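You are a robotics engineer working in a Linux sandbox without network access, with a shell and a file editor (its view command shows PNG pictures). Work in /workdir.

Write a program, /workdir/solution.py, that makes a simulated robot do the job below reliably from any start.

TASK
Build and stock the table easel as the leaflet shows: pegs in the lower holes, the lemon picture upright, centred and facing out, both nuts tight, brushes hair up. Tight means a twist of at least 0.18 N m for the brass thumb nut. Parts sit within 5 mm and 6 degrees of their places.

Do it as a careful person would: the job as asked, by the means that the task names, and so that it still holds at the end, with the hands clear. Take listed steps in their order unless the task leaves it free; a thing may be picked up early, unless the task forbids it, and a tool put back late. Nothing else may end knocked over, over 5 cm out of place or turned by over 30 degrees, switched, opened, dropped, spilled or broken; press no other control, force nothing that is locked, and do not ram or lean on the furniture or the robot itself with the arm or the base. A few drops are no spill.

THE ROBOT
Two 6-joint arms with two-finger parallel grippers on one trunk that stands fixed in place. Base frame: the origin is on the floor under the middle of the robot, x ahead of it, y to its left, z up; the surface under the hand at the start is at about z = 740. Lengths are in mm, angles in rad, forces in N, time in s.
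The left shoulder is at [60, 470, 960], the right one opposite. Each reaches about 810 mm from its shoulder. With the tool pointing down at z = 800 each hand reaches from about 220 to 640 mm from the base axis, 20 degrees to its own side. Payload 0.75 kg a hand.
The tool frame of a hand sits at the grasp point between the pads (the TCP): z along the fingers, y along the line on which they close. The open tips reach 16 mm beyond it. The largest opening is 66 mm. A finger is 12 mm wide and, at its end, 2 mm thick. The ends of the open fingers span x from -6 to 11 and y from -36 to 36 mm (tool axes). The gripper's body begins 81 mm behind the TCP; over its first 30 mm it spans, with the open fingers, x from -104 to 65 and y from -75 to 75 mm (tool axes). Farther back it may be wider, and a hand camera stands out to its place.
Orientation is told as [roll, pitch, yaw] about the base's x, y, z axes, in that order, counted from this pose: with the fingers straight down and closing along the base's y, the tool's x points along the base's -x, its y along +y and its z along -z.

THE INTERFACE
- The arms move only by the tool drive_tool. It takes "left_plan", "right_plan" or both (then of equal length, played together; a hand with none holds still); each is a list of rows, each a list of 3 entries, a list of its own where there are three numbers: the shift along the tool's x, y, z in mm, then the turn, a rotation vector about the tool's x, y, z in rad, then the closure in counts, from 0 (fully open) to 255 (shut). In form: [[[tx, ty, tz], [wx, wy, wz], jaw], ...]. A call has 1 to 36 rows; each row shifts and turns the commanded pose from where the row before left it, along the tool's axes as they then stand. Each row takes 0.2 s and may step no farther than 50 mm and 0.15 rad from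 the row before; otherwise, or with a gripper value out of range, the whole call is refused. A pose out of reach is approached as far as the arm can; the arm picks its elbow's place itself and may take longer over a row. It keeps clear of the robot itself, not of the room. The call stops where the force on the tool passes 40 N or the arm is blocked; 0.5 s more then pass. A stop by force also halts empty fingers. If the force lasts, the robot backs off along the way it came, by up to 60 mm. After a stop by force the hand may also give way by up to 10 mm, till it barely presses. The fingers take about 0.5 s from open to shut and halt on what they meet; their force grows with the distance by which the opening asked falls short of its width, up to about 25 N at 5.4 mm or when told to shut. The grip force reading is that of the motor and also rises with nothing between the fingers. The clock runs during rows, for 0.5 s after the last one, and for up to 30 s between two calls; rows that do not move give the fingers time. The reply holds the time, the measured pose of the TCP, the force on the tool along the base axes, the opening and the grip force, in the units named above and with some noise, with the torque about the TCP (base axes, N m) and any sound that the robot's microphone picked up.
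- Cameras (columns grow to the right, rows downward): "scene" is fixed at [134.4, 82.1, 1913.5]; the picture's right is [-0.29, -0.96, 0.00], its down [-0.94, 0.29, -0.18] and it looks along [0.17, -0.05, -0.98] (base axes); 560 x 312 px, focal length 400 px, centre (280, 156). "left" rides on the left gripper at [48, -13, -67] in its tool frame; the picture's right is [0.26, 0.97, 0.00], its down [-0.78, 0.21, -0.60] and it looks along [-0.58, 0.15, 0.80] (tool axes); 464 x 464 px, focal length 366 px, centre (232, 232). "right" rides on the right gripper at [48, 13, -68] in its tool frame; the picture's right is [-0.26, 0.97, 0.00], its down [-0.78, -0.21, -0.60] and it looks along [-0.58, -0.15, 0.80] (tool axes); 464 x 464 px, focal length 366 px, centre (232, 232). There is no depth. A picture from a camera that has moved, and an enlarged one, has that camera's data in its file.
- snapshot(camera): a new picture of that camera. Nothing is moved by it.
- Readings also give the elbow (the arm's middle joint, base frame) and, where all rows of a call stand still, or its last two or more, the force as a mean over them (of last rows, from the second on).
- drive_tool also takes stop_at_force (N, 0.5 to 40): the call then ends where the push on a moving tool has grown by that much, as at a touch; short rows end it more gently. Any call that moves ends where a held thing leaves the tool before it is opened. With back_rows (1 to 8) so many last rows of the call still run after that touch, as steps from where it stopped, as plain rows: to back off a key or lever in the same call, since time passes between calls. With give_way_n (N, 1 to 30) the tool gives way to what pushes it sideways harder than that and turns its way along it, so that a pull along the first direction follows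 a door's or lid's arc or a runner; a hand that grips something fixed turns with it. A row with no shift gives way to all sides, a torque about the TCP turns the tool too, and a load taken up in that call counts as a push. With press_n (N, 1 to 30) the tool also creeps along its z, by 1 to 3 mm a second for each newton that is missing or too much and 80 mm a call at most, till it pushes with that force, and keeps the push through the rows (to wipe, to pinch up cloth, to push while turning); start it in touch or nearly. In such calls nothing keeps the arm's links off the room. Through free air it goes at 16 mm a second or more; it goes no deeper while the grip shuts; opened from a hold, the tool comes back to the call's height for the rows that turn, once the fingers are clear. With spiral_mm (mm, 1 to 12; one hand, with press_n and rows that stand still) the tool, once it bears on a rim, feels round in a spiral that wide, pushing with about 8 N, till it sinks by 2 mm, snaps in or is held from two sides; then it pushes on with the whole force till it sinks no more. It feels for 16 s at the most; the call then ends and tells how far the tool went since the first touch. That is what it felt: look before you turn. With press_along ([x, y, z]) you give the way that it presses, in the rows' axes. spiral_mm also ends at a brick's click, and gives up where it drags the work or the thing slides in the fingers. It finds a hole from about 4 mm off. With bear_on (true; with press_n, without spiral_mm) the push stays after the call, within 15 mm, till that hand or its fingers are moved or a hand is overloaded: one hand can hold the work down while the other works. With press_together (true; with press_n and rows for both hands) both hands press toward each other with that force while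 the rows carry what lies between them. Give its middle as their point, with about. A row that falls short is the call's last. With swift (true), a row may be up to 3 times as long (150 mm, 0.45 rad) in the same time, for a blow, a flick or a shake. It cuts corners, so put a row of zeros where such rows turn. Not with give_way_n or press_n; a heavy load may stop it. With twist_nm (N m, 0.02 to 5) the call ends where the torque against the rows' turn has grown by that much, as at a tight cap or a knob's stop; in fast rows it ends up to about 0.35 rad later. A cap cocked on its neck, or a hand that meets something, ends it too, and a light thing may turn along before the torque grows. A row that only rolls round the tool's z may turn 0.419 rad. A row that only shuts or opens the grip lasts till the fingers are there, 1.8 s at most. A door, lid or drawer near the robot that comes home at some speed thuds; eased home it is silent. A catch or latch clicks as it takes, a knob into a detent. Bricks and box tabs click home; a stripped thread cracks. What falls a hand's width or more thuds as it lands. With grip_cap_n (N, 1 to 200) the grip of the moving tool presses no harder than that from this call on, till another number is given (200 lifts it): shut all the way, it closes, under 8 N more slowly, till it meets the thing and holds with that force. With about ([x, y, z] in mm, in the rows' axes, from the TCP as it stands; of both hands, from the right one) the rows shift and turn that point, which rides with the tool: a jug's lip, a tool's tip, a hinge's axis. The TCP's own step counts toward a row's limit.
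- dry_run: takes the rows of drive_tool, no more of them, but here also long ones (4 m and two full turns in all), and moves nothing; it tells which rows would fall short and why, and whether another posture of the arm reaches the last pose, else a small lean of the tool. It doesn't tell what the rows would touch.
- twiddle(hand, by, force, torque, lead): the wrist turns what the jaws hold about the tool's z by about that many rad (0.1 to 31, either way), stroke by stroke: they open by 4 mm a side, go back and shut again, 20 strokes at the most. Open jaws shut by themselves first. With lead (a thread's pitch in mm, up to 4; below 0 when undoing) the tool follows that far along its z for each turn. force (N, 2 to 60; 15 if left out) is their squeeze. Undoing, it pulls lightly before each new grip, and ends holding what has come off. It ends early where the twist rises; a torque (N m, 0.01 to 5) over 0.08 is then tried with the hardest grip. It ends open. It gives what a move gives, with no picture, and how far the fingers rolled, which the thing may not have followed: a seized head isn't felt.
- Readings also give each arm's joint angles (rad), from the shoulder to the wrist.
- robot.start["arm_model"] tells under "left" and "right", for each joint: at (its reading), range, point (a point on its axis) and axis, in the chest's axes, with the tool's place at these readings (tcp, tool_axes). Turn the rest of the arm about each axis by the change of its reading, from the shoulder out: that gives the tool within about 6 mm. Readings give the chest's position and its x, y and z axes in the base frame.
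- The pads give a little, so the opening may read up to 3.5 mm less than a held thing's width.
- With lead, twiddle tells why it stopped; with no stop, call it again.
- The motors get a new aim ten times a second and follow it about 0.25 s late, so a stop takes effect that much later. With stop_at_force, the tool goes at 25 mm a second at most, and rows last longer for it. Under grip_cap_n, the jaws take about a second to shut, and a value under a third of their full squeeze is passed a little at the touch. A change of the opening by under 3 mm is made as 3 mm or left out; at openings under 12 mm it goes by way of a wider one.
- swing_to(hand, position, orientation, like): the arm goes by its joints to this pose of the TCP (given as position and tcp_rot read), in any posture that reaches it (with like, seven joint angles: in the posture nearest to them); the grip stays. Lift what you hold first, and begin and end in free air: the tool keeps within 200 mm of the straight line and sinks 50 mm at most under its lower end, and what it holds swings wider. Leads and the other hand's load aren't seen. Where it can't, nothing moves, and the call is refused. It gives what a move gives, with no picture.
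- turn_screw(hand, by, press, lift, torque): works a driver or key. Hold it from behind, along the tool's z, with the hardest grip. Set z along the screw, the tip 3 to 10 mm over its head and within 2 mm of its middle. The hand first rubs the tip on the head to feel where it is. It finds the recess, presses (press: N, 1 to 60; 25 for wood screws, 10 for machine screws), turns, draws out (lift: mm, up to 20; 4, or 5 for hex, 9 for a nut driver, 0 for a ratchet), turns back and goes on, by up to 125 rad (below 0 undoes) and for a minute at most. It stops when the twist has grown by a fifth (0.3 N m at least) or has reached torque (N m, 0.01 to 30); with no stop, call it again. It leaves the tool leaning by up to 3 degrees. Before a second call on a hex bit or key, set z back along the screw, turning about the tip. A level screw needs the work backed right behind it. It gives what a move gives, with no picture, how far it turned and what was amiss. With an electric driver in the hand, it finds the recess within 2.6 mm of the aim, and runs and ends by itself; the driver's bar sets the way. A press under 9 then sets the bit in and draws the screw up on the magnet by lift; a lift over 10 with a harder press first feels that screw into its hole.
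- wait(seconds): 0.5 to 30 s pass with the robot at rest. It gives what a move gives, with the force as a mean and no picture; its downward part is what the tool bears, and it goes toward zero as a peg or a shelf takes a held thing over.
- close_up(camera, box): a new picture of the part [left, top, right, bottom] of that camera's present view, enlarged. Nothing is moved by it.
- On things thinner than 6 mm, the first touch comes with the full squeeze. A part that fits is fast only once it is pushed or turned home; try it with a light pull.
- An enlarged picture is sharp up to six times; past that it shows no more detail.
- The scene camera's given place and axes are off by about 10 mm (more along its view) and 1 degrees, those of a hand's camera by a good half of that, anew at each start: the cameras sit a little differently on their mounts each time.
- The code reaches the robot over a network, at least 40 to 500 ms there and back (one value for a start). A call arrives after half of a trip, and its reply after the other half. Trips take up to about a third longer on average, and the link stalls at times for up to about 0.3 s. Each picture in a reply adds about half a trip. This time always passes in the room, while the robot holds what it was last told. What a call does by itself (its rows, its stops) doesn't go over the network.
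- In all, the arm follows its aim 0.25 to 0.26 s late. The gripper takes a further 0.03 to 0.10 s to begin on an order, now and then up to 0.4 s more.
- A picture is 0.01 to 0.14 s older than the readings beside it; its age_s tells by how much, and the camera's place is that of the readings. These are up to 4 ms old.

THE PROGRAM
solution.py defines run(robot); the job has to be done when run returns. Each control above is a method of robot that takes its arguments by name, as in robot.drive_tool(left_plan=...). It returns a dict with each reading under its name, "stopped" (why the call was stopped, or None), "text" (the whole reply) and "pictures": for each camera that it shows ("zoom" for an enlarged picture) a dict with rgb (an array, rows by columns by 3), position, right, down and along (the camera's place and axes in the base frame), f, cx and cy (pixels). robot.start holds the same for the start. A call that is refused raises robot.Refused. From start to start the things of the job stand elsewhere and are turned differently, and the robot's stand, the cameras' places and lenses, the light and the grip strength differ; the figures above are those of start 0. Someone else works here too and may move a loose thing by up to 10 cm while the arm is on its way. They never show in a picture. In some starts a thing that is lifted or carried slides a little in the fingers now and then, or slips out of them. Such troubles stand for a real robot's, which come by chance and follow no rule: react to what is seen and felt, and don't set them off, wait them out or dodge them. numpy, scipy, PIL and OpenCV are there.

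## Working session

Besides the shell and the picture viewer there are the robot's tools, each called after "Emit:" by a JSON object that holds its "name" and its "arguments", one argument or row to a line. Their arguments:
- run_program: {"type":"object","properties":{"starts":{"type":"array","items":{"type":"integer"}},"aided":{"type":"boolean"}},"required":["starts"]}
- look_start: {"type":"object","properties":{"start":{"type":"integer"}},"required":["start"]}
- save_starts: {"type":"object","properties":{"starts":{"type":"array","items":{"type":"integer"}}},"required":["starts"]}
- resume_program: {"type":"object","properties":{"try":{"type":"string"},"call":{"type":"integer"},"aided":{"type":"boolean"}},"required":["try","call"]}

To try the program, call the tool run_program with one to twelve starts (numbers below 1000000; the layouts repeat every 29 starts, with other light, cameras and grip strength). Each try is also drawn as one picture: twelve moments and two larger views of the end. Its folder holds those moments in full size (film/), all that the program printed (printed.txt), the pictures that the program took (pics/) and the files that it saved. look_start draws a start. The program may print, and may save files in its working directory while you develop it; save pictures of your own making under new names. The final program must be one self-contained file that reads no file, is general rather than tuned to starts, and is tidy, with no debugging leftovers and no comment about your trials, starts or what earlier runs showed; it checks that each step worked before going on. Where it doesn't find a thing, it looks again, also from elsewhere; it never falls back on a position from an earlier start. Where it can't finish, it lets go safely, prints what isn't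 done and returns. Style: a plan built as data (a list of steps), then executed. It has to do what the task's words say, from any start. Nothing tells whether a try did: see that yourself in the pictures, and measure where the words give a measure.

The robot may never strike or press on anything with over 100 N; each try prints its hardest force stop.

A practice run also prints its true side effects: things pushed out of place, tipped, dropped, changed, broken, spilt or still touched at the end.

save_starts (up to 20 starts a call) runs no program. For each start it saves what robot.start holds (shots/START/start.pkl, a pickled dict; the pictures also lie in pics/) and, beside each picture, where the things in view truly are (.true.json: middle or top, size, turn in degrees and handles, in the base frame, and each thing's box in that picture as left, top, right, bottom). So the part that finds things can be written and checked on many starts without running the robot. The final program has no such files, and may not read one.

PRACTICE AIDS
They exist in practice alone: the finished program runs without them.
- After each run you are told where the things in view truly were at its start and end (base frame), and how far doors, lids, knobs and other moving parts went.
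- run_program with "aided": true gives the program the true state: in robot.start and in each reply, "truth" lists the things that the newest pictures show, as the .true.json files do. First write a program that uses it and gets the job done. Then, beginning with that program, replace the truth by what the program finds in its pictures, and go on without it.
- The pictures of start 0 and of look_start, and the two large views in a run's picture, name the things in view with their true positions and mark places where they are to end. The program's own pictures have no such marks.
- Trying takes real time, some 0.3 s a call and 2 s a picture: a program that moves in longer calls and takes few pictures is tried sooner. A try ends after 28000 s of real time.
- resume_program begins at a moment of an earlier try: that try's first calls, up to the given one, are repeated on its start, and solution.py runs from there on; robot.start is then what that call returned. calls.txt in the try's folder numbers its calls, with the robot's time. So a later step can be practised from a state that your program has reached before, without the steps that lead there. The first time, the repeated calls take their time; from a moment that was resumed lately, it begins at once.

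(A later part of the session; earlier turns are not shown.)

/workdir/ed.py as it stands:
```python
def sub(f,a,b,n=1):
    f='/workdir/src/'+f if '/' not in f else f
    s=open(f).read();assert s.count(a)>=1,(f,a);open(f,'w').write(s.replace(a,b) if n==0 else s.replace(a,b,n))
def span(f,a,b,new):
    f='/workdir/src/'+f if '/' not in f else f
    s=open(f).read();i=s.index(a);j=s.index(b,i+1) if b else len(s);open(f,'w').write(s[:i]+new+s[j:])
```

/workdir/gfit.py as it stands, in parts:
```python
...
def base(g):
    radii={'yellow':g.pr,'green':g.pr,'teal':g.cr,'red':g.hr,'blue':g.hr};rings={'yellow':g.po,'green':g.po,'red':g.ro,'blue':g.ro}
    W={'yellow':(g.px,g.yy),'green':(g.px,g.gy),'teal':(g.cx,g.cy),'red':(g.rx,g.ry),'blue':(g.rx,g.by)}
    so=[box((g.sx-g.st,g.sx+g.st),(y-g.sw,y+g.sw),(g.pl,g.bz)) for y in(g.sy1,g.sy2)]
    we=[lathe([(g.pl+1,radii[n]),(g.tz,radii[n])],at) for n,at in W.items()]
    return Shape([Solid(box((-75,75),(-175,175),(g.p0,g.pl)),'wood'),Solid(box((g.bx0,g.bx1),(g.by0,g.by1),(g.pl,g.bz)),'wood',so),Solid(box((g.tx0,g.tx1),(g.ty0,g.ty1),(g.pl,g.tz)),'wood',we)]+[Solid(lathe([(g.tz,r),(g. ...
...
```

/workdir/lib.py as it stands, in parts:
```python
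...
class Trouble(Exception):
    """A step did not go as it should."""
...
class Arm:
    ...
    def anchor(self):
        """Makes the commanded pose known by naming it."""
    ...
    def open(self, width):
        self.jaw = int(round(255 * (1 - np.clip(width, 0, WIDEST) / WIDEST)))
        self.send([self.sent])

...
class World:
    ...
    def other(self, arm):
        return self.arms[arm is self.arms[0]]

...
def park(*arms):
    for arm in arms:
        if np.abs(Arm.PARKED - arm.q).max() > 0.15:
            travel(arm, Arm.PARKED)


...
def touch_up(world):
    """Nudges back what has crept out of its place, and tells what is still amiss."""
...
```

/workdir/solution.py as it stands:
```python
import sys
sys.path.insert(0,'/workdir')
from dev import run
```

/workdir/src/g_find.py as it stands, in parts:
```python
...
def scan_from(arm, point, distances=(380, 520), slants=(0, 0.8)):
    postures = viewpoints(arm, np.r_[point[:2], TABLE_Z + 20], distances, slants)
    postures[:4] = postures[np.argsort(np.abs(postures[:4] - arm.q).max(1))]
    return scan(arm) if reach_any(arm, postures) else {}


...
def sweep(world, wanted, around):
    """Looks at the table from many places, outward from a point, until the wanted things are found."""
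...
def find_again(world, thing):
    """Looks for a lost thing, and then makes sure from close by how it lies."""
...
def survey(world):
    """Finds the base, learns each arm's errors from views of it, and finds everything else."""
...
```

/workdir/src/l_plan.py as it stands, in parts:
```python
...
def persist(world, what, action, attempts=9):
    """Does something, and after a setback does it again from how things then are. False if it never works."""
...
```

```bash
cd /workdir; cat build.py; grep -n "def survey" -A70 src/g_find.py
```

```text
import glob,sys,re
def text(dev=True):
    s=''.join(open(f).read() for f in sorted(glob.glob('/workdir/src/[a-y]_*.py')))
    if dev:return s+'\n\ndef note(*a):\n    pass\n'
    return ''.join(l for l in s.splitlines(True) if not re.match(r'\s*note\(',l) and not l.rstrip().endswith('# note'))
if __name__=='__main__':
    open('/workdir/lib.py','w').write(text())
    if sys.argv[1:]==['dev']:open('/workdir/solution.py','w').write("import sys\nsys.path.insert(0,'/workdir')\nfrom dev import run\n")
    if sys.argv[1:]==['final']:open('/workdir/solution.py','w').write(text(False))
338:def survey(world):
339-    """Finds the base, learns each arm's errors from views of it, and finds everything else."""
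340-    base = world['base']
341-    for arm in world.arms:
342-        arm.anchor()
343-    sweep(world, [base], np.array([500.0, 60.0]))
344-    for arm in world.arms:
345-        park(world.other(arm))
346-        for _ in range(14):
347-            if arm.views < 6:
348-                scan_from(arm, base.middle + (0, 20 * arm.side * arm.views, 0), (330, 480), (0, 1))
349-        if arm.views < 4:
350-            raise Trouble(f'the {arm.name} camera does not see the base')
351-    for arm in world.arms[::-1]:
352-        for spot in ((-80, 380), (120, 380), (-120, 150)):
353-            if not all(thing.found for thing in world.things.values()):
354-                park(world.other(arm))
355-                scan_from(arm, base.T[:2, 3] + np.multiply(spot, (1, arm.side)))
356-    sweep(world, list(world.things.values()), base.middle)
357-    world.surveyed, base.play = True, base.covariance(flat_doubt(6, 0.03), base.T)
```

```bash
cd /workdir; python3 build.py final; python3 -c "import solution; print('ok')"; wc -l solution.py; cat runs/045_start103/log.txt 2>/dev/null | head -40; ls runs/045_start103 runs/045_start103/pics | head -40; grep -n "def persist" -A28 src/*.py; grep -n "def sweep" -A32 src/g_find.py; grep -n "def find_again" -A25 src/*.py
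```

```text
ok
2823 solution.py
c5 p1   found base (511.04 195.46 765.16)
c11 p4   found upright 1 (457.53 413.04 746.99)
c11 p4   found upright 2 (464.88 467.87 746.99)
c11 p4   found rail (468.95 540.57 746.88)
c11 p4   found green pot (336.01 135.41 759.99)
c11 p4   found nut 1 (645.43 68.33 748.00)
c11 p4   found peg 1 (674.89 227.01 747.04)
c13 p5    ways upright 1 0.73 0.57 331
c13 p5   missed upright 1 0.72 0.59 0.00
c13 p5   missed peg 1 0.00 1.00 0.94
c15 p6     jolt upright 1 [0.54 0.66]
c15 p6     jolt upright 2 [0.49 0.50]
c15 p6    ways upright 1 0.85 0.36 393
c15 p6   missed upright 1 0.74 1.00 0.01
c15 p6    ways upright 2 0.58 0.52 414
c15 p6   missed upright 2 0.58 1.00 0.01
c15 p6   missed nut 1 0.45 0.96 0.01
c15 p6   found peg 1 (641.15 213.36 763.00)
c17 p7     jolt rail [0.48 0.56]
c17 p7     jolt nut 1 [0.52 0.56]
c17 p7   found leaflet (711.69 481.14 873.00)
c17 p7    ways upright 1 0.75 0.63 307
c17 p7   missed upright 1 0.75 1.00 0.01
c17 p7    ways upright 2 0.82 0.64 236
c17 p7   missed rail 0.64 0.82 0.01
c17 p7   found clamp (372.95 -43.09 749.79)
c17 p7   found peg 2 (529.95 -107.99 747.04)
c20 p8   missed base 0.21 0.84 0.03
runs/045_start103:
calls.txt
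film
film.png
log.txt
pics
printed.txt
solution.py

runs/045_start103/pics:
000_left.json
000_left.png
000_right.json
000_right.png
000_scene.json
000_scene.png
006_left.json
006_left.png
009_left.json
009_left.png
011_left.json
011_left.png
014_left.json
014_left.png
017_left.json
017_left.png
020_left.json
020_left.png
023_left.json
023_left.png
027_right.json
027_right.png
src/l_plan.py:188:def persist(world, what, action, attempts=9):
src/l_plan.py-189-    """Does something, and after a setback does it again from how things then are. False if it never works."""
src/l_plan.py-190-    for world.setbacks in range(attempts):
src/l_plan.py-191-        if world.time > PATIENCE:
src/l_plan.py-192-            raise Trouble(f'{what}: out of time')
src/l_plan.py-193-        try:
src/l_plan.py-194-            action()
src/l_plan.py-195-            world.say(f'{what}: done')
src/l_plan.py-196-            return True
src/l_plan.py-197-        except (*FAULTS, world.robot.Refused) as trouble:
src/l_plan.py-198-            world.say(f'{what}: {trouble}')
src/l_plan.py-199-            note('TROUBLE', trouble, '' if isinstance(trouble, Trouble) else __import__('traceback').format_exc())
src/l_plan.py-200-            recover(world)
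src/l_plan.py-201-    return False
src/l_plan.py-202-
src/l_plan.py-203-
src/l_plan.py-204-def carry_out(world, step):
src/l_plan.py-205-    """Does a step and tells whether it worked. The rest of the job rests on every step but a nudge."""
src/l_plan.py-206-    what, nudge_only = f'{step.skill.__name__.lower()} the {step.thing}', issubclass(step.skill, Nudging)
src/l_plan.py-207-    worked = persist(world, what, lambda: step.skill(world, step).run(), 5 if nudge_only else 9)
src/l_plan.py-208-    if not worked:
src/l_plan.py-209-        if not nudge_only:
src/l_plan.py-210-            raise Trouble(f'{what}: given up')
src/l_plan.py-211-        print('Not done:', what)
src/l_plan.py-212-    world.done.append(step.thing)
src/l_plan.py-213-    return worked
src/l_plan.py-214-
src/l_plan.py-215-
src/l_plan.py-216-def inspect(world):
311:def sweep(world, wanted, around):
312-    """Looks at the table from many places, outward from a point, until the wanted things are found."""
313-    for spacing in (190, 150, 120):
314-        spots = np.array([(x, y) for x in np.arange(330, 780, spacing) for y in np.arange(-700, 800, spacing)], float)
315-        spots = np.vstack([around[:2], spots + world.random.uniform(-25, 25, spots.shape)])
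316-        for spot in spots[np.argsort(norm(spots - around[:2]))]:
317-            if all(thing.found for thing in wanted):
318-                return
319-            if not world['base'].found or ((spot > world.table[0] + 30) & (spot < world.table[1] - 30)).all():
320-                scan_from(nearer_arm(world, spot), spot)
321-        for thing in wanted:
322-            thing.handled |= not thing.found and thing.kind not in ('base', 'leaflet', 'holder', 'rack')
323-    missing = [thing.name for thing in wanted if not thing.found]
324-    if missing:
325-        raise Trouble('not found: ' + ', '.join(missing))
326-
327-
328-def find_again(world, thing):
329-    """Looks for a lost thing, and then makes sure from close by how it lies."""
330-    for _ in range(3):
331-        if not thing.found:
332-            sweep(world, [thing], thing.last_seen)
333-            for _ in range(2):
334-                if thing.found:
335-                    scan_from(nearer_arm(world, thing.middle), thing.middle, (240, 360), (0.3, 0.9))
336-
337-
338-def survey(world):
339-    """Finds the base, learns each arm's errors from views of it, and finds everything else."""
340-    base = world['base']
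341-    for arm in world.arms:
342-        arm.anchor()
343-    sweep(world, [base], np.array([500.0, 60.0]))
src/g_find.py:328:def find_again(world, thing):
src/g_find.py-329-    """Looks for a lost thing, and then makes sure from close by how it lies."""
src/g_find.py-330-    for _ in range(3):
src/g_find.py-331-        if not thing.found:
src/g_find.py-332-            sweep(world, [thing], thing.last_seen)
src/g_find.py-333-            for _ in range(2):
src/g_find.py-334-                if thing.found:
src/g_find.py-335-                    scan_from(nearer_arm(world, thing.middle), thing.middle, (240, 360), (0.3, 0.9))
src/g_find.py-336-
src/g_find.py-337-
src/g_find.py-338-def survey(world):
src/g_find.py-339-    """Finds the base, learns each arm's errors from views of it, and finds everything else."""
src/g_find.py-340-    base = world['base']
src/g_find.py-341-    for arm in world.arms:
src/g_find.py-342-        arm.anchor()
src/g_find.py-343-    sweep(world, [base], np.array([500.0, 60.0]))
src/g_find.py-344-    for arm in world.arms:
src/g_find.py-345-        park(world.other(arm))
src/g_find.py-346-        for _ in range(14):
src/g_find.py-347-            if arm.views < 6:
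src/g_find.py-348-                scan_from(arm, base.middle + (0, 20 * arm.side * arm.views, 0), (330, 480), (0, 1))
src/g_find.py-349-        if arm.views < 4:
src/g_find.py-350-            raise Trouble(f'the {arm.name} camera does not see the base')
src/g_find.py-351-    for arm in world.arms[::-1]:
src/g_find.py-352-        for spot in ((-80, 380), (120, 380), (-120, 150)):
src/g_find.py-353-            if not all(thing.found for thing in world.things.values()):
```

```bash
cd /workdir; cat runs/045_start103/log.txt | tail -n +28; cat runs/045_start103/printed.txt; echo; head -30 runs/044_start103/log.txt; sed -n 215,310p src/g_find.py; sed -n 216,300p src/l_plan.py
```

```text
c20 p8   missed base 0.21 0.84 0.03
the base has been lost from sight. Not done: upright 1, upright 2, peg 1, peg 2, ledge, canvas, clamp, rail, nut 1, nut 2, green pot, yellow pot, cup, red brush, blue brush

                for verdict in examine(sight, thing, template, place)]
    if not verdicts:
        return False
    merits = [quality * score ** 0.5 * (1.1 if template.rest[2, :3] @ thing.last_up > 0.9 else 1)
              for quality, score, template, _ in verdicts]
    *_, template, place = verdicts[np.argmax(merits)]
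    T, tilt = template.pose(place), 0.03 if thing.handled or thing.kind in STANDS else 0.003
    if thing.found and template.shape is thing.shape:
        T = min(T @ symmetries(thing.shape, 72), key=lambda alike: norm(gap(alike, thing.T)[3:]))
    thing.put(T, [40, 40, 2 if thing.handled else 0.2, tilt, tilt, 0.003 if template.round else 0.1],
              pivot=shift(*place[:2], TABLE_Z + template.lift))
    thing.play = None
    if template.shape is CANVAS_IN_HOLDER:
        world['holder'].put(T @ shift(0, 0, -HOLDER_FLOOR), flat_doubt(1.5, 0.01), thing)
    found = world.measure(sight.picture, thing, narrow_doubt(thing.shape, T) / 9)
    if not found or found.quality < SEEN:
        thing.lose()
    return thing.found


def turn_round(world, picture, thing):
    """Takes a lying thing to lie end for end if its edges then fit a picture clearly better."""
    ways = thing.T, turn_about(move(thing.T, thing.shape.solids[0].middle), Z, np.pi) @ thing.T
    kept, other = (fit(picture, picture.camera.T, thing.shape, T, world.backdrop([thing]), narrow_doubt(thing.shape, T) / 4)
                   for T in ways)
    note('   ways', thing.name, kept and kept.quality, other and other.quality, other and other.count)
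    if kept and other and min(kept.count, other.count) >= 130 and other.quality > max(kept.quality + 0.07, CONVINCING[thing.kind]):
        thing.put(other.T, flat_doubt(20, 0.1))
        thing.quality = other.quality
        world.measure(picture, thing, narrow_doubt(thing.shape, other.T) / 9)


def scan(arm):
    """Takes a picture, measures what is known, and looks for what has been moved or not yet been found."""
    world, picture = arm.world, arm.world.shoot(arm.camera)
    sight = Sight(world, picture)
    sight.widen_table()
    seen = {thing: seen[0] for thing, seen in world.study([picture], world.things.values()).items()}
    arm.views += bool(seen.get(world['base']))
    for thing in world.things.values() if arm.views >= 3 else [world['base']]:
        if thing.kind == 'holder' or thing.found and (thing.parent or seen.get(thing, None) is None):
            continue
        if thing.found:
            if thing.kind in TWO_ENDED and thing.quality < 0.93:
                turn_round(world, picture, thing)
            if seen[thing] and thing.quality > CONVINCING.get(thing.kind, 0):
                continue
            in_sight, bare = sight.leave_out(thing).shows(thing.shape, thing.T)
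            note('  missed', thing.name, thing.quality, in_sight, bare) if in_sight > .5 else 0  # note
            if in_sight < 0.5 or bare < 0.12 and (in_sight < 0.8 or not thing.shape.symmetry):
                continue
        if find(sight, thing):
            seen[thing] = True
            note('  found', thing.name, thing.middle)
        elif thing.found and bare > 0.5 * in_sight:
            thing.lose()
    return seen


def viewpoints(arm, point, distances, slants, count=1500):
    """Random postures from which an arm's camera looks at a point, so far off and so far from the vertical."""
    random = arm.world.random
    slant, bearing = random.uniform(*slants, count), random.uniform(-np.pi, np.pi, count)
    C = hinge(2, bearing) @ hinge(1, np.pi - slant) @ hinge(2, random.uniform(-np.pi, np.pi, count))
    C[:, :3, 3] = point - (C[:, :3, 2] - 0.1 * C[:, :3, 1]) * random.uniform(*distances, (count, 1))
    postures = inverse(arm.side, C @ inv(arm.camera.local))
    return postures[slack(postures) > 0.12]


def reach_any(arm, postures, margin=25.0):
    """Takes an arm to the first of some postures that is clear and can be got to."""
    obstacles, tries = arm.world.obstacles(arm), 0
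    for q in postures[:60]:
        if tries < 3 and arm_clearance(arm, q[None], obstacles, laden=True)[0] >= margin:
            try:
                legs = route(arm, q)
            except Trouble:
                tries += 1
                continue
            drive(arm, legs)
            return True
    return False


def scan_from(arm, point, distances=(380, 520), slants=(0, 0.8)):
    postures = viewpoints(arm, np.r_[point[:2], TABLE_Z + 20], distances, slants)
    postures[:4] = postures[np.argsort(np.abs(postures[:4] - arm.q).max(1))]
    return scan(arm) if reach_any(arm, postures) else {}


def nearer_arm(world, point):
    arm = world.arms[int(point[1] < 0)]
    park(world.other(arm))
    return arm


def inspect(world):
    """Looks at the easel from several sides; gives the steps whose things are not seen in their places."""
    base, seen = world['base'], set()
    things = [base] + [world[step.thing] for step in FITTINGS]
    for side in (1, -1, -1, 1):
        if len(seen) < len(things):
            unseen = next(thing for thing in things if thing not in seen)
            arm = nearer_arm(world, side * Y)
            postures = viewpoints(arm, (unseen.middle + world['canvas'].middle) / 2, (300, 460), (0.4, 1.4), 4000)
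            if reach_any(arm, postures):
                for thing in things:
                    thing.loosen(0.3)
                seen.update(thing for thing, shown in world.look(arm.camera, things).items() if shown)
                note('unseen', [thing.name for thing in things if thing not in seen])
    return [step for step in FITTINGS if not step.sits(world, 5)]


def touch_up(world):
    """Nudges back what has crept out of its place, and tells what is still amiss."""
    amiss = [step.thing for step in inspect(world)]
    for step in TOUCH_UPS:
        if step.thing in amiss and world.time < PATIENCE and carry_out(world, step):
            amiss.remove(step.thing)
    for name in amiss:
        print(f'Not done: the {name} has left its place')


def let_go(world):
    """Puts down what a hand still holds, and takes both hands away."""
    for arm in sorted(world.arms, key=lambda arm: arm.load is None):
        try:
            if arm.load:
                put_aside(arm)
            park(arm)
        except (*FAULTS, world.robot.Refused) as trouble:
            print(trouble)
            withdraw(arm, WIDEST) if arm.load else None


def run(robot):
    world = World(robot)
    try:
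        survey(world)
        persist(world, 'making room', lambda: make_room(world))
        for step in PLAN:
            carry_out(world, step)
        touch_up(world)
    except (*FAULTS, robot.Refused) as trouble:
        print(f'{trouble}. Not done:', ', '.join(dict.fromkeys(step.thing for step in PLAN[len(world.done):])))
    let_go(world)head: cannot open 'runs/044_start103/log.txt' for reading: No such file or directory
```

```bash
cd /workdir; python3 -c "
from PIL import Image
fs=['006_left','009_left','011_left','014_left','017_left','020_left','023_left','027_right']
W=Image.new('RGB',(4*464,2*464))
for i,f in enumerate(fs): W.paste(Image.open(f'runs/045_start103/pics/{f}.png').convert('RGB').resize((464,464)),((i%4)*464,(i//4)*464))
W.save('/tmp/s103.png')"; diff src_bak8/g_find.py src/g_find.py; grep -n "CASTS" -B3 -A12 src/*.py | head -80
```

```text
5c5,6
< TABLE_HUES = np.array([-0.1, 0.21])
---
> TABLE_HUES = np.array([-0.09, 0.24])
> CASTS = np.array([(0.55, 0.835), (1.9, -1.25)]) / 0.22  # cameras differ mostly from warm to cool
8a10
> TWO_ENDED = ('upright', 'ledge', 'clamp')
17,18c19,20
<     for width in (0.12, 0.08, 0.05):
<         green = few[(norm(few[:, 1:] - table[1:]) < width) & (few[:, 0] > 2.3)]
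---
>     for gauge in (CASTS, *(np.eye(2) / width for width in (0.1, 0.07, 0.05))):
>         green = few[(norm((few[:, 1:] - table[1:]) @ gauge.T) < 1) & (few[:, 0] > 2.3)]
69a72,79
>     def tinted(self, thing):
>         """Whether a thing's own colour shows where it is believed to be."""
>         body = thing.shape.solids[0]
>         seen = move(inv(self.C) @ thing.T, body.middle + 0.8 * (body.skin(body.radius / 5) - body.middle))
>         like, _, hidden = self.colours(self.picture.pixels(seen), norm(seen), PAINTS[body.colour])
>         note('tinted', thing.name, (~hidden).sum(), (like * ~hidden).sum() / max((~hidden).sum(), 1))
>         return (~hidden).sum() >= 10 and like[~hidden].mean() > 0.55
> 
224a235,246
> def turn_round(world, picture, thing):
>     """Takes a lying thing to lie end for end if its edges then fit a picture clearly better."""
>     ways = thing.T, turn_about(move(thing.T, thing.shape.solids[0].middle), Z, np.pi) @ thing.T
>     kept, other = (fit(picture, picture.camera.T, thing.shape, T, world.backdrop([thing]), narrow_doubt(thing.shape, T) / 4)
>                    for T in ways)
>     note('   ways', thing.name, kept and kept.quality, other and other.quality, other and other.count)
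>     if kept and other and min(kept.count, other.count) >= 130 and other.quality > max(kept.quality + 0.07, CONVINCING[thing.kind]):
>         thing.put(other.T, flat_doubt(20, 0.1))
>         thing.quality = other.quality
>         world.measure(picture, thing, narrow_doubt(thing.shape, other.T) / 9)
> 
> 
235a258,259
>             if thing.kind in TWO_ENDED and thing.quality < 0.93:
>                 turn_round(world, picture, thing)
src/g_find.py-3-# ---------------------------------------------------------------- finding things
src/g_find.py-4-
src/g_find.py-5-TABLE_HUES = np.array([-0.09, 0.24])
src/g_find.py:6:CASTS = np.array([(0.55, 0.835), (1.9, -1.25)]) / 0.22  # cameras differ mostly from warm to cool
src/g_find.py-7-COMPASS = np.array([np.cos(np.arange(16) * np.pi / 8), np.sin(np.arange(16) * np.pi / 8)])
src/g_find.py-8-LEAST_IN_SIGHT = {'base': 0.5, 'leaflet': 0.3, 'canvas': 0.6, 'rack': 0.6}
src/g_find.py-9-CONVINCING = {'ledge': 0.72, 'upright': 0.77, 'rail': 0.72, 'clamp': 0.72, 'canvas': 0.62}
src/g_find.py-10-TWO_ENDED = ('upright', 'ledge', 'clamp')
src/g_find.py-11-STANDS = {'canvas': 'holder', 'red brush': 'rack', 'blue brush': 'rack'}
src/g_find.py-12-
src/g_find.py-13-
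src/g_find.py-14-def likeness(picture):
src/g_find.py-15-    """How much each pixel looks like each colour, taking the table's green as the measure."""
src/g_find.py-16-    rgb = cv2.GaussianBlur(picture.rgb, (0, 0), 0.7)
src/g_find.py-17-    tones, glare = tone(rgb), np.clip((rgb.max(-1) - np.float32(215)) / 30, 0, 1)[..., None]
src/g_find.py-18-    few, table = tones[::4, ::4].reshape(-1, 3), np.r_[2.8, TABLE_HUES]
src/g_find.py:19:    for gauge in (CASTS, *(np.eye(2) / width for width in (0.1, 0.07, 0.05))):
src/g_find.py-20-        green = few[(norm((few[:, 1:] - table[1:]) @ gauge.T) < 1) & (few[:, 0] > 2.3)]
src/g_find.py-21-        table = np.median(green, 0) if len(green) > 60 else table
src/g_find.py-22-    apart = []
src/g_find.py-23-    for mean, spread in zip(TONES, TONE_SPREADS):
src/g_find.py-24-        off = (tones - np.float32(table) - mean) / spread
src/g_find.py-25-        paled = np.where(off * np.sign(mean) * (-1, 1, 1) < 0, 1 - 0.6 * glare, 1) if mean[0] >= 0 else 1
src/g_find.py-26-        apart.append(np.square(off * paled).sum(-1))
src/g_find.py-27-    like = 1 / (1 + np.square(np.stack(apart, -1) / 7))
src/g_find.py-28-    like[..., :1] *= 1 - glare
src/g_find.py-29-    like[..., 1:] *= 1 - like[..., :1]
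src/g_find.py-30-    return like
src/g_find.py-31-
```

View /tmp/s103.png

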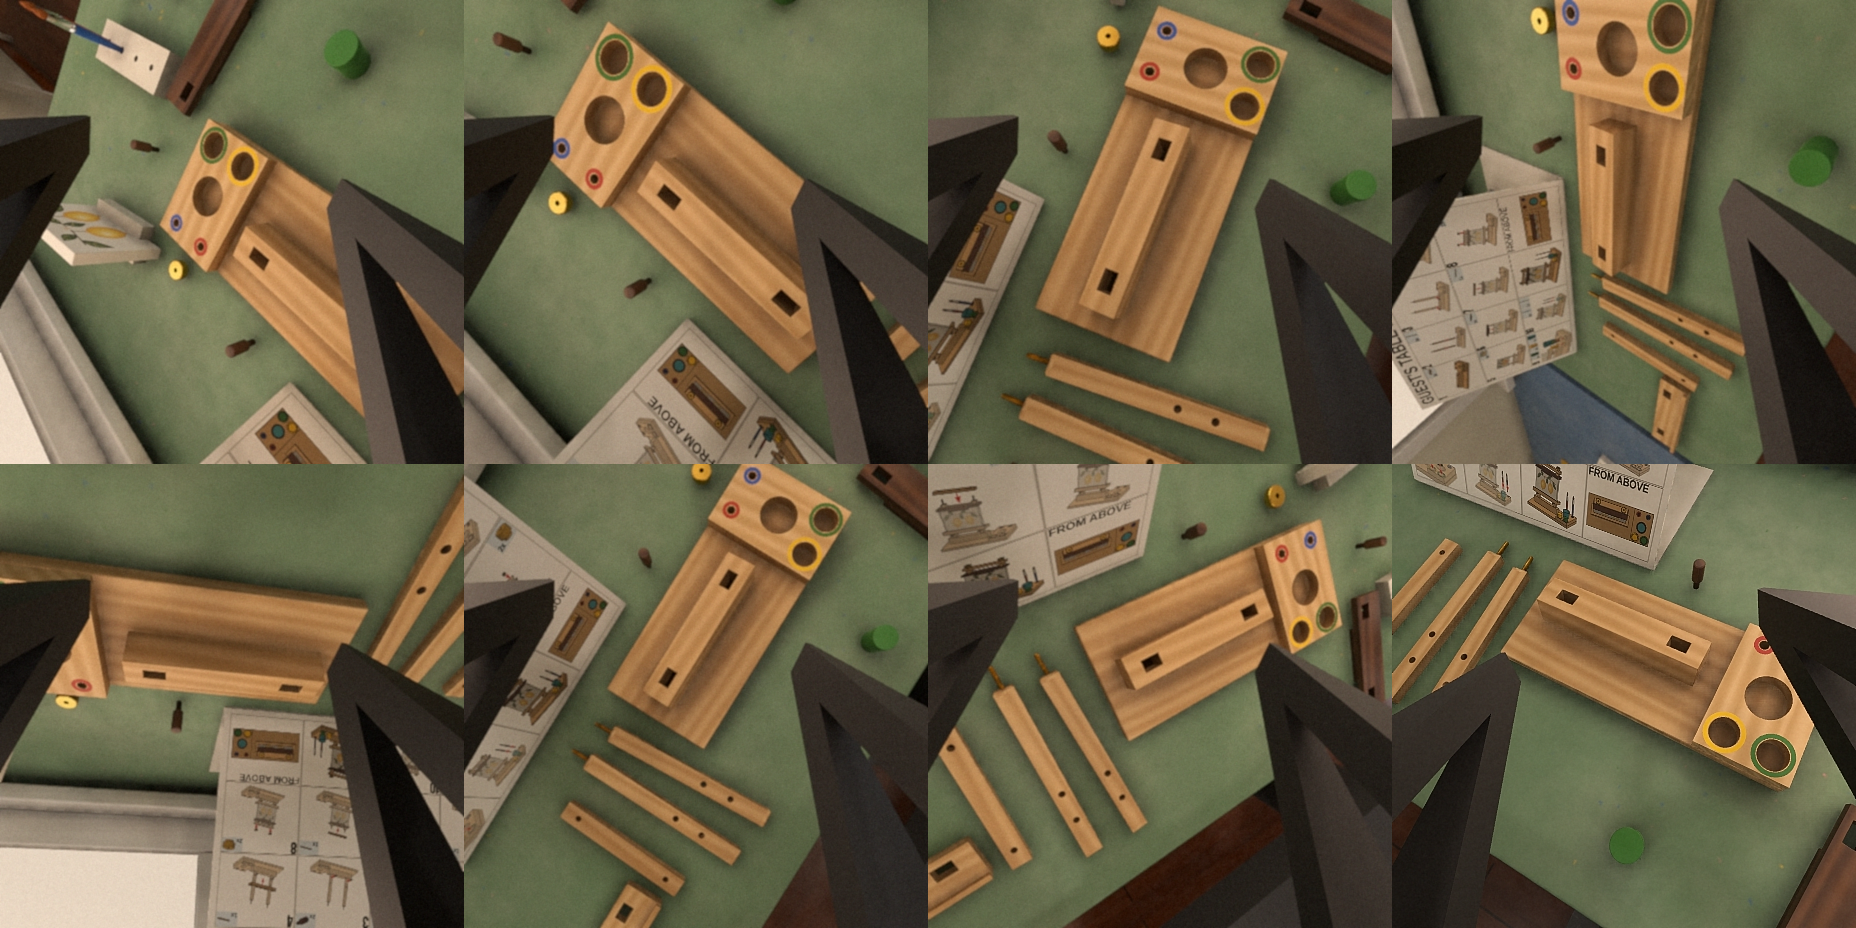

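```bash
cd /workdir; grep -n "lost from sight" -B22 -A6 src/*.py | cut -c1-190 | head -120; cat runs/045_start103/calls.txt | tail -12 | cut -c1-160; grep -n "def study" -A60 src/*.py | cut -c1-190; grep -n "def recover" -A16 src/l_plan.py; grep -n "def lose" -A12 src/*.py; ls runs | tail -22
```

```text
src/d_belief.py-31-
src/d_belief.py-32-    def correct(self, G, step):
src/d_belief.py-33-        change = self.P @ G.T @ np.linalg.solve(self.spread(G), step)
src/d_belief.py-34-        for member in self.members:
src/d_belief.py-35-            member.absorb(change[member.slot])
src/d_belief.py-36-
src/d_belief.py-37-    def narrowed(self, G, information):
src/d_belief.py-38-        link = self.P @ G.T
src/d_belief.py-39-        P = self.P - link @ np.linalg.solve(np.eye(6) + information @ self.spread(G), information) @ link.T
src/d_belief.py-40-        return (P + P.T) / 2
src/d_belief.py-41-
src/d_belief.py-42-
src/d_belief.py-43-class Frame:
src/d_belief.py-44-    """A pose that is known roughly, in the base frame or riding on a parent."""
src/d_belief.py-45-
src/d_belief.py-46-    def __init__(self, belief, name):
src/d_belief.py-47-        self.belief, self.name, self.parent, self.local = belief, name, None, None
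src/d_belief.py-48-        belief.enrol(self, 6)
src/d_belief.py-49-
src/d_belief.py-50-    @property
src/d_belief.py-51-    def T(self):
src/d_belief.py-52-        if self.local is None:
src/d_belief.py:53:            raise Trouble(f'the {self.name} has been lost from sight')
src/d_belief.py-54-        return self.local if self.parent is None else self.parent.T @ self.local
src/d_belief.py-55-
src/d_belief.py-56-    def absorb(self, change):
src/d_belief.py-57-        if self.local is not None:
src/d_belief.py-58-            self.local = nudge(self.local, change)
src/d_belief.py-59-
10 17.7 s drive_tool
11 17.9 s snapshot
12 28.2 s drive_tool
13 28.4 s snapshot
14 36.6 s drive_tool
15 36.7 s snapshot
16 45.8 s drive_tool
17 45.9 s snapshot
18 55.5 s drive_tool
19 60.3 s drive_tool
20 60.5 s snapshot
21 66.8 s drive_tool
src/f_world.py:126:    def study(self, pictures, things):
src/f_world.py-127-        return {thing: self.track(pictures, thing) for thing in things if thing.found}
src/f_world.py-128-
src/f_world.py-129-    def look(self, camera, things):
src/f_world.py-130-        return {thing: seen[0] for thing, seen in self.study([self.picture(camera)], things).items()}
src/f_world.py-131-
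src/f_world.py-132-    def obstacles(self, arm, without=()):
src/f_world.py-133-        unseen = [] if self.surveyed else [(UNSEEN, np.eye(4))]
src/f_world.py-134-        return self.placed([arm.load, *without]) + self.other(arm).placed() + [(PLATFORM, np.eye(4))] + unseen
src/f_world.py-135-
src/f_world.py-136-
src/f_world.py-137-def clearance(points, radii, obstacles, floor=TABLE_Z, most=30.0):
src/f_world.py-138-    """For each set of spheres, its least distance from the table and the obstacles, up to a most."""
src/f_world.py-139-    least = np.minimum((points[..., 2] - radii).min(1) - floor, most)
src/f_world.py-140-    low, high = (points - radii[:, None]).min(1) - most, (points + radii[:, None]).max(1) + most
src/f_world.py-141-    for shape, T in obstacles:
src/f_world.py-142-        corners = move(T, box(*zip(shape.low, shape.high)))
src/f_world.py-143-        sets = np.flatnonzero(((low < corners.max(0)) & (high > corners.min(0))).all(1) & (least > -3))
src/f_world.py-144-        local = (points[sets] - T[:3, 3]) @ T[:3, :3]
src/f_world.py-145-        i, j = np.nonzero(np.maximum(shape.low - local, local - shape.high).max(2) - radii < least[sets, None])
src/f_world.py-146-        if len(i):
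src/f_world.py-147-            distance = np.min([solid.distance(local[i, j]) for solid in shape.solids], 0)
src/f_world.py-148-            np.minimum.at(least, sets[i], distance - radii[j])
src/f_world.py-149-    return least
src/f_world.py-150-
src/f_world.py-151-
src/f_world.py-152-def arm_clearance(arm, postures, obstacles, opening=None, laden=False, floor=TABLE_Z):
src/f_world.py-153-    """The clearance of an arm, and of its load if laden, in each posture."""
src/f_world.py-154-    points, radii = arm.spheres(postures, arm.width if opening is None else opening)
src/f_world.py-155-    if laden and arm.load:
src/f_world.py-156-        skin, tools = move(arm.load.local, SKINS[arm.load.kind]), forward(arm.side, postures)
src/f_world.py-157-        points = np.concatenate([points, skin @ tools[:, :3, :3].transpose(0, 2, 1) + tools[:, None, :3, 3]], 1)
src/f_world.py-158-        radii = np.r_[radii, np.zeros(len(skin))]
src/f_world.py-159-    return clearance(points, radii, obstacles, floor)
src/f_world.py-160-
src/f_world.py-161-
src/f_world.py-162-SKINS = {kind: shape.skin(max(6, shape.radius / 10)) for kind, shape in SHAPES.items()}
src/f_world.py-163-KEPT_UPRIGHT = ('cup', 'yellow pot', 'green pot')
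src/f_world.py-164-
src/f_world.py-165-
src/f_world.py-166-def route(arm, goal, margin=18.0, sway=0.5):
src/f_world.py-167-    """Postures that take an arm to a goal posture clear of everything, by way of random ones if need be."""
src/f_world.py-168-    world, start = arm.world, arm.q
src/f_world.py-169-    obstacles, weights = world.obstacles(arm), np.array([550, 500, 400, 130, 220, 110])
src/f_world.py-170-    ends = arm_clearance(arm, np.array([start, goal]), obstacles, laden=True) - 1.5
src/f_world.py-171-
src/f_world.py-172-    def lean(postures):
src/f_world.py-173-        if arm.load is None or arm.load.kind not in KEPT_UPRIGHT:
src/f_world.py-174-            return np.zeros(len(postures))
src/f_world.py-175-        return angle_between((forward(arm.side, postures) @ arm.load.local)[:, :3, 2], Z)
src/f_world.py-176-
src/f_world.py-177-    def passable(postures):
src/f_world.py-178-        room = [end + 0.08 * norm((postures - q) * weights) for end, q in zip(ends, (start, goal))]
src/f_world.py-179-        return ((arm_clearance(arm, postures, obstacles, laden=True) >= np.minimum(np.minimum(*room), margin))
src/f_world.py-180-                & (lean(postures) < lean(np.array([start, goal])).max() + sway))
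src/f_world.py-181-
src/f_world.py-182-    def leg(a, b):
src/f_world.py-183-        return np.linspace(a, b, int(norm((b - a) * weights) / 18) + 2)
src/f_world.py-184-
src/f_world.py-185-    def around(q):
src/f_world.py-186-        """Postures above and behind one."""
175:def recover(world):
176-    """Notes what a hand has lost, and opens the empty hands."""
177-    for arm in world.arms:
178-        if arm.load:
179-            arm.send([arm.sent] * 3)
180-        if arm.load and arm.width < 3:
181-            world.say(f'the {arm.load.name} has slipped out of the hand')
182-            arm.load.lose()
183-            arm.load = None
184-        if not arm.load and arm.width < 10:
185-            arm.open(40)
186-
187-
188-def persist(world, what, action, attempts=9):
189-    """Does something, and after a setback does it again from how things then are. False if it never works."""
190-    for world.setbacks in range(attempts):
191-        if world.time > PATIENCE:
src/d_belief.py:102:    def lose(self):
src/d_belief.py-103-        self.last_seen, self.last_up, self.parent, self.local = self.middle, self.T[2, :3], None, None
src/d_belief.py-104-
src/d_belief.py-105-    @property
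src/d_belief.py-106-    def found(self):
src/d_belief.py-107-        return self.local is not None and (not isinstance(self.parent, Thing) or self.parent.found)
src/d_belief.py-108-
src/d_belief.py-109-    @property
src/d_belief.py-110-    def middle(self):
src/d_belief.py-111-        return move(self.T, self.shape.middle)
src/d_belief.py-112-
src/d_belief.py-113-
src/d_belief.py-114-class Joints:
043_start78
043_start80
043_start84
043_start86
044_start100
044_start103
044_start105
044_start108
044_start111
044_start114
044_start87
044_start89
044_start91
044_start94
044_start96
044_start98
045_start100
045_start103
045_start114
045_start117
045_start122
045_start94
```

```bash
cd /workdir; grep -n "def anchor" -A10 src/*.py | cut -c1-170; grep -n "^def park" -A10 src/*.py | cut -c1-170; cat dev.py
python3 - <<'E'
from ed import *
sub('g_find.py', """    for arm in world.arms:
        arm.anchor()
    sweep(world, [base], np.array([500.0, 60.0]))
    for arm in world.arms:
        park(world.other(arm))
        for _ in range(14):
            if arm.views < 6:
                scan_from(arm, base.middle + (0, 20 * arm.side * arm.views, 0), (330, 480), (0, 1))
""", """    sweep(world, [base], np.array([500.0, 60.0]))
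    for arm in world.arms:
        for _ in range(14):
            if arm.views < 6:
                park(world.other(arm))
                scan_from(arm, base.middle + (0, 20 * arm.side * arm.views, 0), (330, 480), (0, 1))
                find_again(world, base)
""")
sub('g_find.py', """np.multiply(spot, (1, arm.side)))
""", """np.multiply(spot, (1, arm.side)))
                find_again(world, base)
""")
sub('l_plan.py', """        survey(world)
        persist(world, 'making room'""", """        for arm in world.arms:
            arm.anchor()
        if not persist(world, 'surveying', lambda: survey(world), 3):
            raise Trouble('surveying: given up')
        persist(world, 'making room'""")
E
python3 build.py final; python3 -c "import solution; print('ok')"; grep -n "anchor()" src/*.py *.py | grep -v "^solution\|^lib"
```

```text
src/e_arm.py:84:    def anchor(self):
src/e_arm.py-85-        """Makes the commanded pose known by naming it."""
src/e_arm.py-86-        q = self.joints.reading + self.sag(self.q)
src/e_arm.py-87-        T = forward(self.side, q)
src/e_arm.py-88-        try:
src/e_arm.py-89-            self.world.call('swing_to', hand=self.name, position=T[:3, 3].tolist(), like=np.insert(q, 2, 0).tolist(),
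src/e_arm.py-90-                            orientation=Rotation.from_matrix(T[:3, :3] @ DOWN).as_euler('xyz').tolist())
src/e_arm.py-91-        except self.world.robot.Refused:
src/e_arm.py-92-            pass
src/e_arm.py-93-        self.sent, self.aim, self.trust = q, T, 0
src/e_arm.py-94-
src/f_world.py:240:def park(*arms):
src/f_world.py-241-    for arm in arms:
src/f_world.py-242-        if np.abs(Arm.PARKED - arm.q).max() > 0.15:
src/f_world.py-243-            travel(arm, Arm.PARKED)
import os;os.environ['NOOV']='1'
from harness import *
import calendar
def run(robot):
    S['log']=open('log.txt','w');S['t0']=time.time()
    S['limit']=min(calendar.timegm((time.gmtime().tm_year,12,24,21,22,0))-S['t0'],2400)
    lib.note=lambda *a:None if isinstance(a[0],World) else note(*a)
    try:lib.run(Counting(robot))
    except TimeoutError:print('cut off by the watchdog at wall',round(time.time()-S['t0']))
    except Exception:print('CRASH',traceback.format_exc())
ok
src/e_arm.py:108:                self.anchor()
src/e_arm.py:141:            self.anchor()
src/l_plan.py:259:            arm.anchor()
mock.py:82:    for a in w.arms:a.anchor()
mock.py:94:            for a in w.arms:a.load=None;a.joints.moved(Arm.PARKED);a.anchor()
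```

```bash
cd /workdir; cp solution.py solution_final_candidate.py; sed -i 's/(time.gmtime().tm_year,12,24,21,22,0))-S\[.t0.\],2400)/(time.gmtime().tm_year,12,24,21,32,30))-S["t0"],240)/' dev.py; grep -n limit dev.py harness.py; python3 build.py dev; (timeout 200 python3 mock.py 22:0:3 > /tmp/mock.txt 2>&1 &)
```

```text
dev.py:6:    S['limit']=min(calendar.timegm((time.gmtime().tm_year,12,24,21,32,30))-S["t0"],240)
harness.py:21:            if time.time()-S['t0']>S.get('limit',6000):raise TimeoutError('watchdog')
```

Emit:
{"name": "run_program", "arguments": {
  "starts": [103],
  "aided": false
}}

```text
start 103: the program ran to its end; ended at 173 s after 63 calls; force stops 0; side effects: none; picture: runs/046_start103/film.png
truly, at the start (base frame, mm): easel upright middle [450.0, 417.0, 747.0], turned -87.0 degrees; ledge peg middle [632.0, 205.0, 763.0], turned -112.0 degrees; easel upright middle [457.0, 472.0, 747.0], turned -91.0 degrees; ledge peg middle [524.0, -74.0, 763.0], turned -86.0 degrees; canvas ledge middle [403.0, 685.0, 750.0], turned -90.0 degrees; small lemon canvas middle [662.0, -68.0, 811.0], turned -78.0 degrees; canvas clamp middle [360.0, -45.0, 750.0], turned -8.0 degrees; easel head rail middle [461.0, 545.0, 747.0], turned 178.0 degrees; teal water cup middle [307.0, -156.0, 768.0], turned -149.0 degrees; little yellow pot middle [627.0, -300.0, 760.0], turned 15.0 degrees; little green pot middle [323.0, 136.0, 760.0], turned -6.0 degrees; short red brush middle [432.0, -246.0, 819.0], turned -89.0 degrees; short blue brush middle [431.0, -206.0, 819.0], turned -89.0 degrees; brass thumb nut middle [635.0, 66.0, 748.0], turned 70.0 degrees; brass thumb nut middle [345.0, -260.0, 748.0], turned 58.0 degrees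; peg holder middle [430.0, -186.0, 752.0], turned -89.0 degrees
truly, at the end (base frame, mm): easel upright middle [450.0, 417.0, 747.0], turned -87.0 degrees; ledge peg middle [348.0, 88.0, 747.0], turned 100.0 degrees; easel upright middle [457.0, 472.0, 747.0], turned -91.0 degrees; ledge peg middle [524.0, -74.0, 763.0], turned -86.0 degrees; canvas ledge middle [403.0, 685.0, 750.0], turned -90.0 degrees; small lemon canvas middle [662.0, -68.0, 811.0], turned -78.0 degrees; canvas clamp middle [360.0, -45.0, 750.0], turned -8.0 degrees; easel head rail middle [461.0, 545.0, 747.0], turned 178.0 degrees; teal water cup middle [307.0, -156.0, 768.0], turned -149.0 degrees; little yellow pot middle [627.0, -300.0, 760.0], turned 15.0 degrees; little green pot middle [323.0, 136.0, 760.0], turned -6.0 degrees; short red brush middle [432.0, -246.0, 819.0], turned -89.0 degrees; short blue brush middle [431.0, -206.0, 819.0], turned -89.0 degrees; brass thumb nut middle [635.0, 66.0, 748.0], turned 70.0 degrees; easel base middle [514.0, 200.0, 767.0], turned -90.0 degrees; peg holder middle [430.0, -186.0, 752.0], turned -89.0 degrees
  124 s  surveying: done
cut off by the watchdog at wall 326
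```

```bash
cd /workdir; python3 build.py final; cmp solution.py solution_final_candidate.py && echo same; python3 -c "import solution; print('import ok')"; grep -n "base" runs/046_start103/log.txt | head -12; tail -8 runs/046_start103/log.txt | cut -c1-170; echo ---; tail -15 /tmp/mock.txt | cut -c1-200; echo ---; grep -nE "note\(|# note|open\(['\"]|import dev|truth|traceback|pickle" solution.py | head; head -20 solution.py; python3 -m pyflakes solution.py 2>&1 | head
python3 - <<'E'
import ast,re,collections
s=open('/workdir/solution.py').read();t=ast.parse(s)
words=collections.Counter(re.findall(r'[A-Za-z_]\w*',s))
names=[n.name for n in ast.walk(t) if isinstance(n,(ast.FunctionDef,ast.ClassDef))]+[x.id for n in t.body if isinstance(n,ast.Assign) for y in n.targets for x in ast.walk(y) if isinstance(x,ast.Name)]
print('unused:',[n for n in names if words[n]<2 and not n.startswith('__')])
import builtins,solution,symtable
def walk(tb):
    for sym in tb.get_symbols():
        if sym.is_global() and sym.is_referenced() and not hasattr(solution,sym.get_name()) and not hasattr(builtins,sym.get_name()): print('undefined',tb.get_name(),sym.get_name())
    for c in tb.get_children(): walk(c)
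walk(symtable.symtable(s,'s','exec'))
E
grep -nE "#" solution.py | grep -v -- "-----" | cut -c1-170 | head -40
```

```text
same
import ok
1:c5 p1   found base (510.19 195.04 765.16)
76:c63 p25 take base left 0.17 lean 0 open 65.60 pad (8.97 -40.00 42.99) along (-0.13 -0.50 -0.86) table
c53 p22 shut 12.90 14.00 (-0.87 0.09 0.39 -0.00 -0.00 -0.00)
c55 p23 held True 1.00 12.90 (-1.25 0.73 1.05 -0.25 0.85 -0.04)
c58 p24     jolt green pot [0.66 0.86]
c60 p24 down (-0.87 3.26 0.35 0.01 0.00 -0.00)
c63 p25     jolt leaflet [0.78 0.87]
c63 p25     jolt peg 2 [0.73 0.85]
c63 p25 blocked [nut 1]
c63 p25 take base left 0.17 lean 0 open 65.60 pad (8.97 -40.00 42.99) along (-0.13 -0.50 -0.86) table
---
22|[512.84 201.97]|room |upr L1|upr L2|peg L0|end |cpu|18|rows|551|53|55
---
"""Builds and stocks the table easel with two arms.

Every thing has a solid model. One Kalman filter holds the poses of the things and of the cameras together
with the errors of the joints, and is fed by fitting the models' edges to pictures. Grasps and paths are
chosen against these models, and the steps of PLAN are then carried out and checked one after the other.
Lengths are in mm, angles in rad; poses are 4 x 4 matrices.
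"""
import copy
import itertools
from dataclasses import dataclass, replace

import cv2
import numpy as np
from scipy.ndimage import gaussian_filter1d
from scipy.sparse.csgraph import dijkstra
from scipy.spatial import ConvexHull
from scipy.spatial.transform import Rotation

# ---------------------------------------------------------------- poses

python3.13: No module named pyflakes
unused: []
undefined top k
undefined top colour
undefined top xs
undefined top y
undefined top solid
undefined top x
undefined top z
undefined top sign
undefined top piece
undefined top side
undefined top kind
undefined top shape
undefined top name
undefined top at
undefined top peg
undefined top post
undefined top step
172:# Brightness and two hues of each colour (see tone), counted from the table's, and how much they vary.
276:# The easel's frame leans back. Its origin is midway between the floors of the sockets, its z along the posts.
762:    GRAIN = np.array([0.1] * 3 + [np.radians(0.01)] * 3)  # the robot rounds each row to this
1163:CASTS = np.array([(0.55, 0.835), (1.9, -1.25)]) / 0.22  # cameras differ mostly from warm to cool
2059:    ASTRAY = 7.0  # mm off its way in, from which on the thing may have caught on something
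2209:LEAD = 1 / (2 * np.pi)  # mm for each rad
2210:THREAD = 39.0  # rad from where a nut catches the thread to its seat
2599:PATIENCE = 8000  # s, after which nothing more is begun
```

```bash
cd /workdir; grep -n "TOUCH_UPS =" -A4 solution.py | cut -c1-180; timeout 40 python3 - <<'E'
import solution as s, types
print([(t.skill.__name__, t.thing) for t in s.TOUCH_UPS])
done=[]
s.inspect=lambda w:[t for t in s.FITTINGS if t.thing in ('peg 1','cup')]
s.carry_out=lambda w,t:done.append((t.skill.__name__,t.thing)) or True
s.touch_up(types.SimpleNamespace(time=0)); print(done)
E
tail -16 solution.py
```

```text
2574:TOUCH_UPS = [*(replace(step, pushes=1) for step in PEGS_HOME), Step('canvas', Centring, EASEL, CANVAS_PLACE, posts=BOTH)]
2575-PLAN = [
2576-    Step('upright 1', Fitting, EASEL, shift(0, -70, 0), SOCKET_DEPTH + 15, SOCKET_DEPTH, 0.9),
2577-    Step('upright 2', Fitting, EASEL, shift(0, 70, 0), SOCKET_DEPTH + 15, SOCKET_DEPTH, 0.9),
2578-    Step('peg 1', Fitting, EASEL, PEG_PLACES['upright 1'], 35, 18, 0.9, BOTH[:1], out=(-1, 0, 0)),
[('Homing', 'peg 1'), ('Homing', 'peg 2'), ('Centring', 'canvas')]
Not done: the cup has left its place
[('Homing', 'peg 1')]


def run(robot):
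    world = World(robot)
    try:
        for arm in world.arms:
            arm.anchor()
        if not persist(world, 'surveying', lambda: survey(world), 3):
            raise Trouble('surveying: given up')
        persist(world, 'making room', lambda: make_room(world))
        for step in PLAN:
            carry_out(world, step)
        touch_up(world)
    except (*FAULTS, robot.Refused) as trouble:
        print(f'{trouble}. Not done:', ', '.join(dict.fromkeys(step.thing for step in PLAN[len(world.done):])))
    let_go(world)
```

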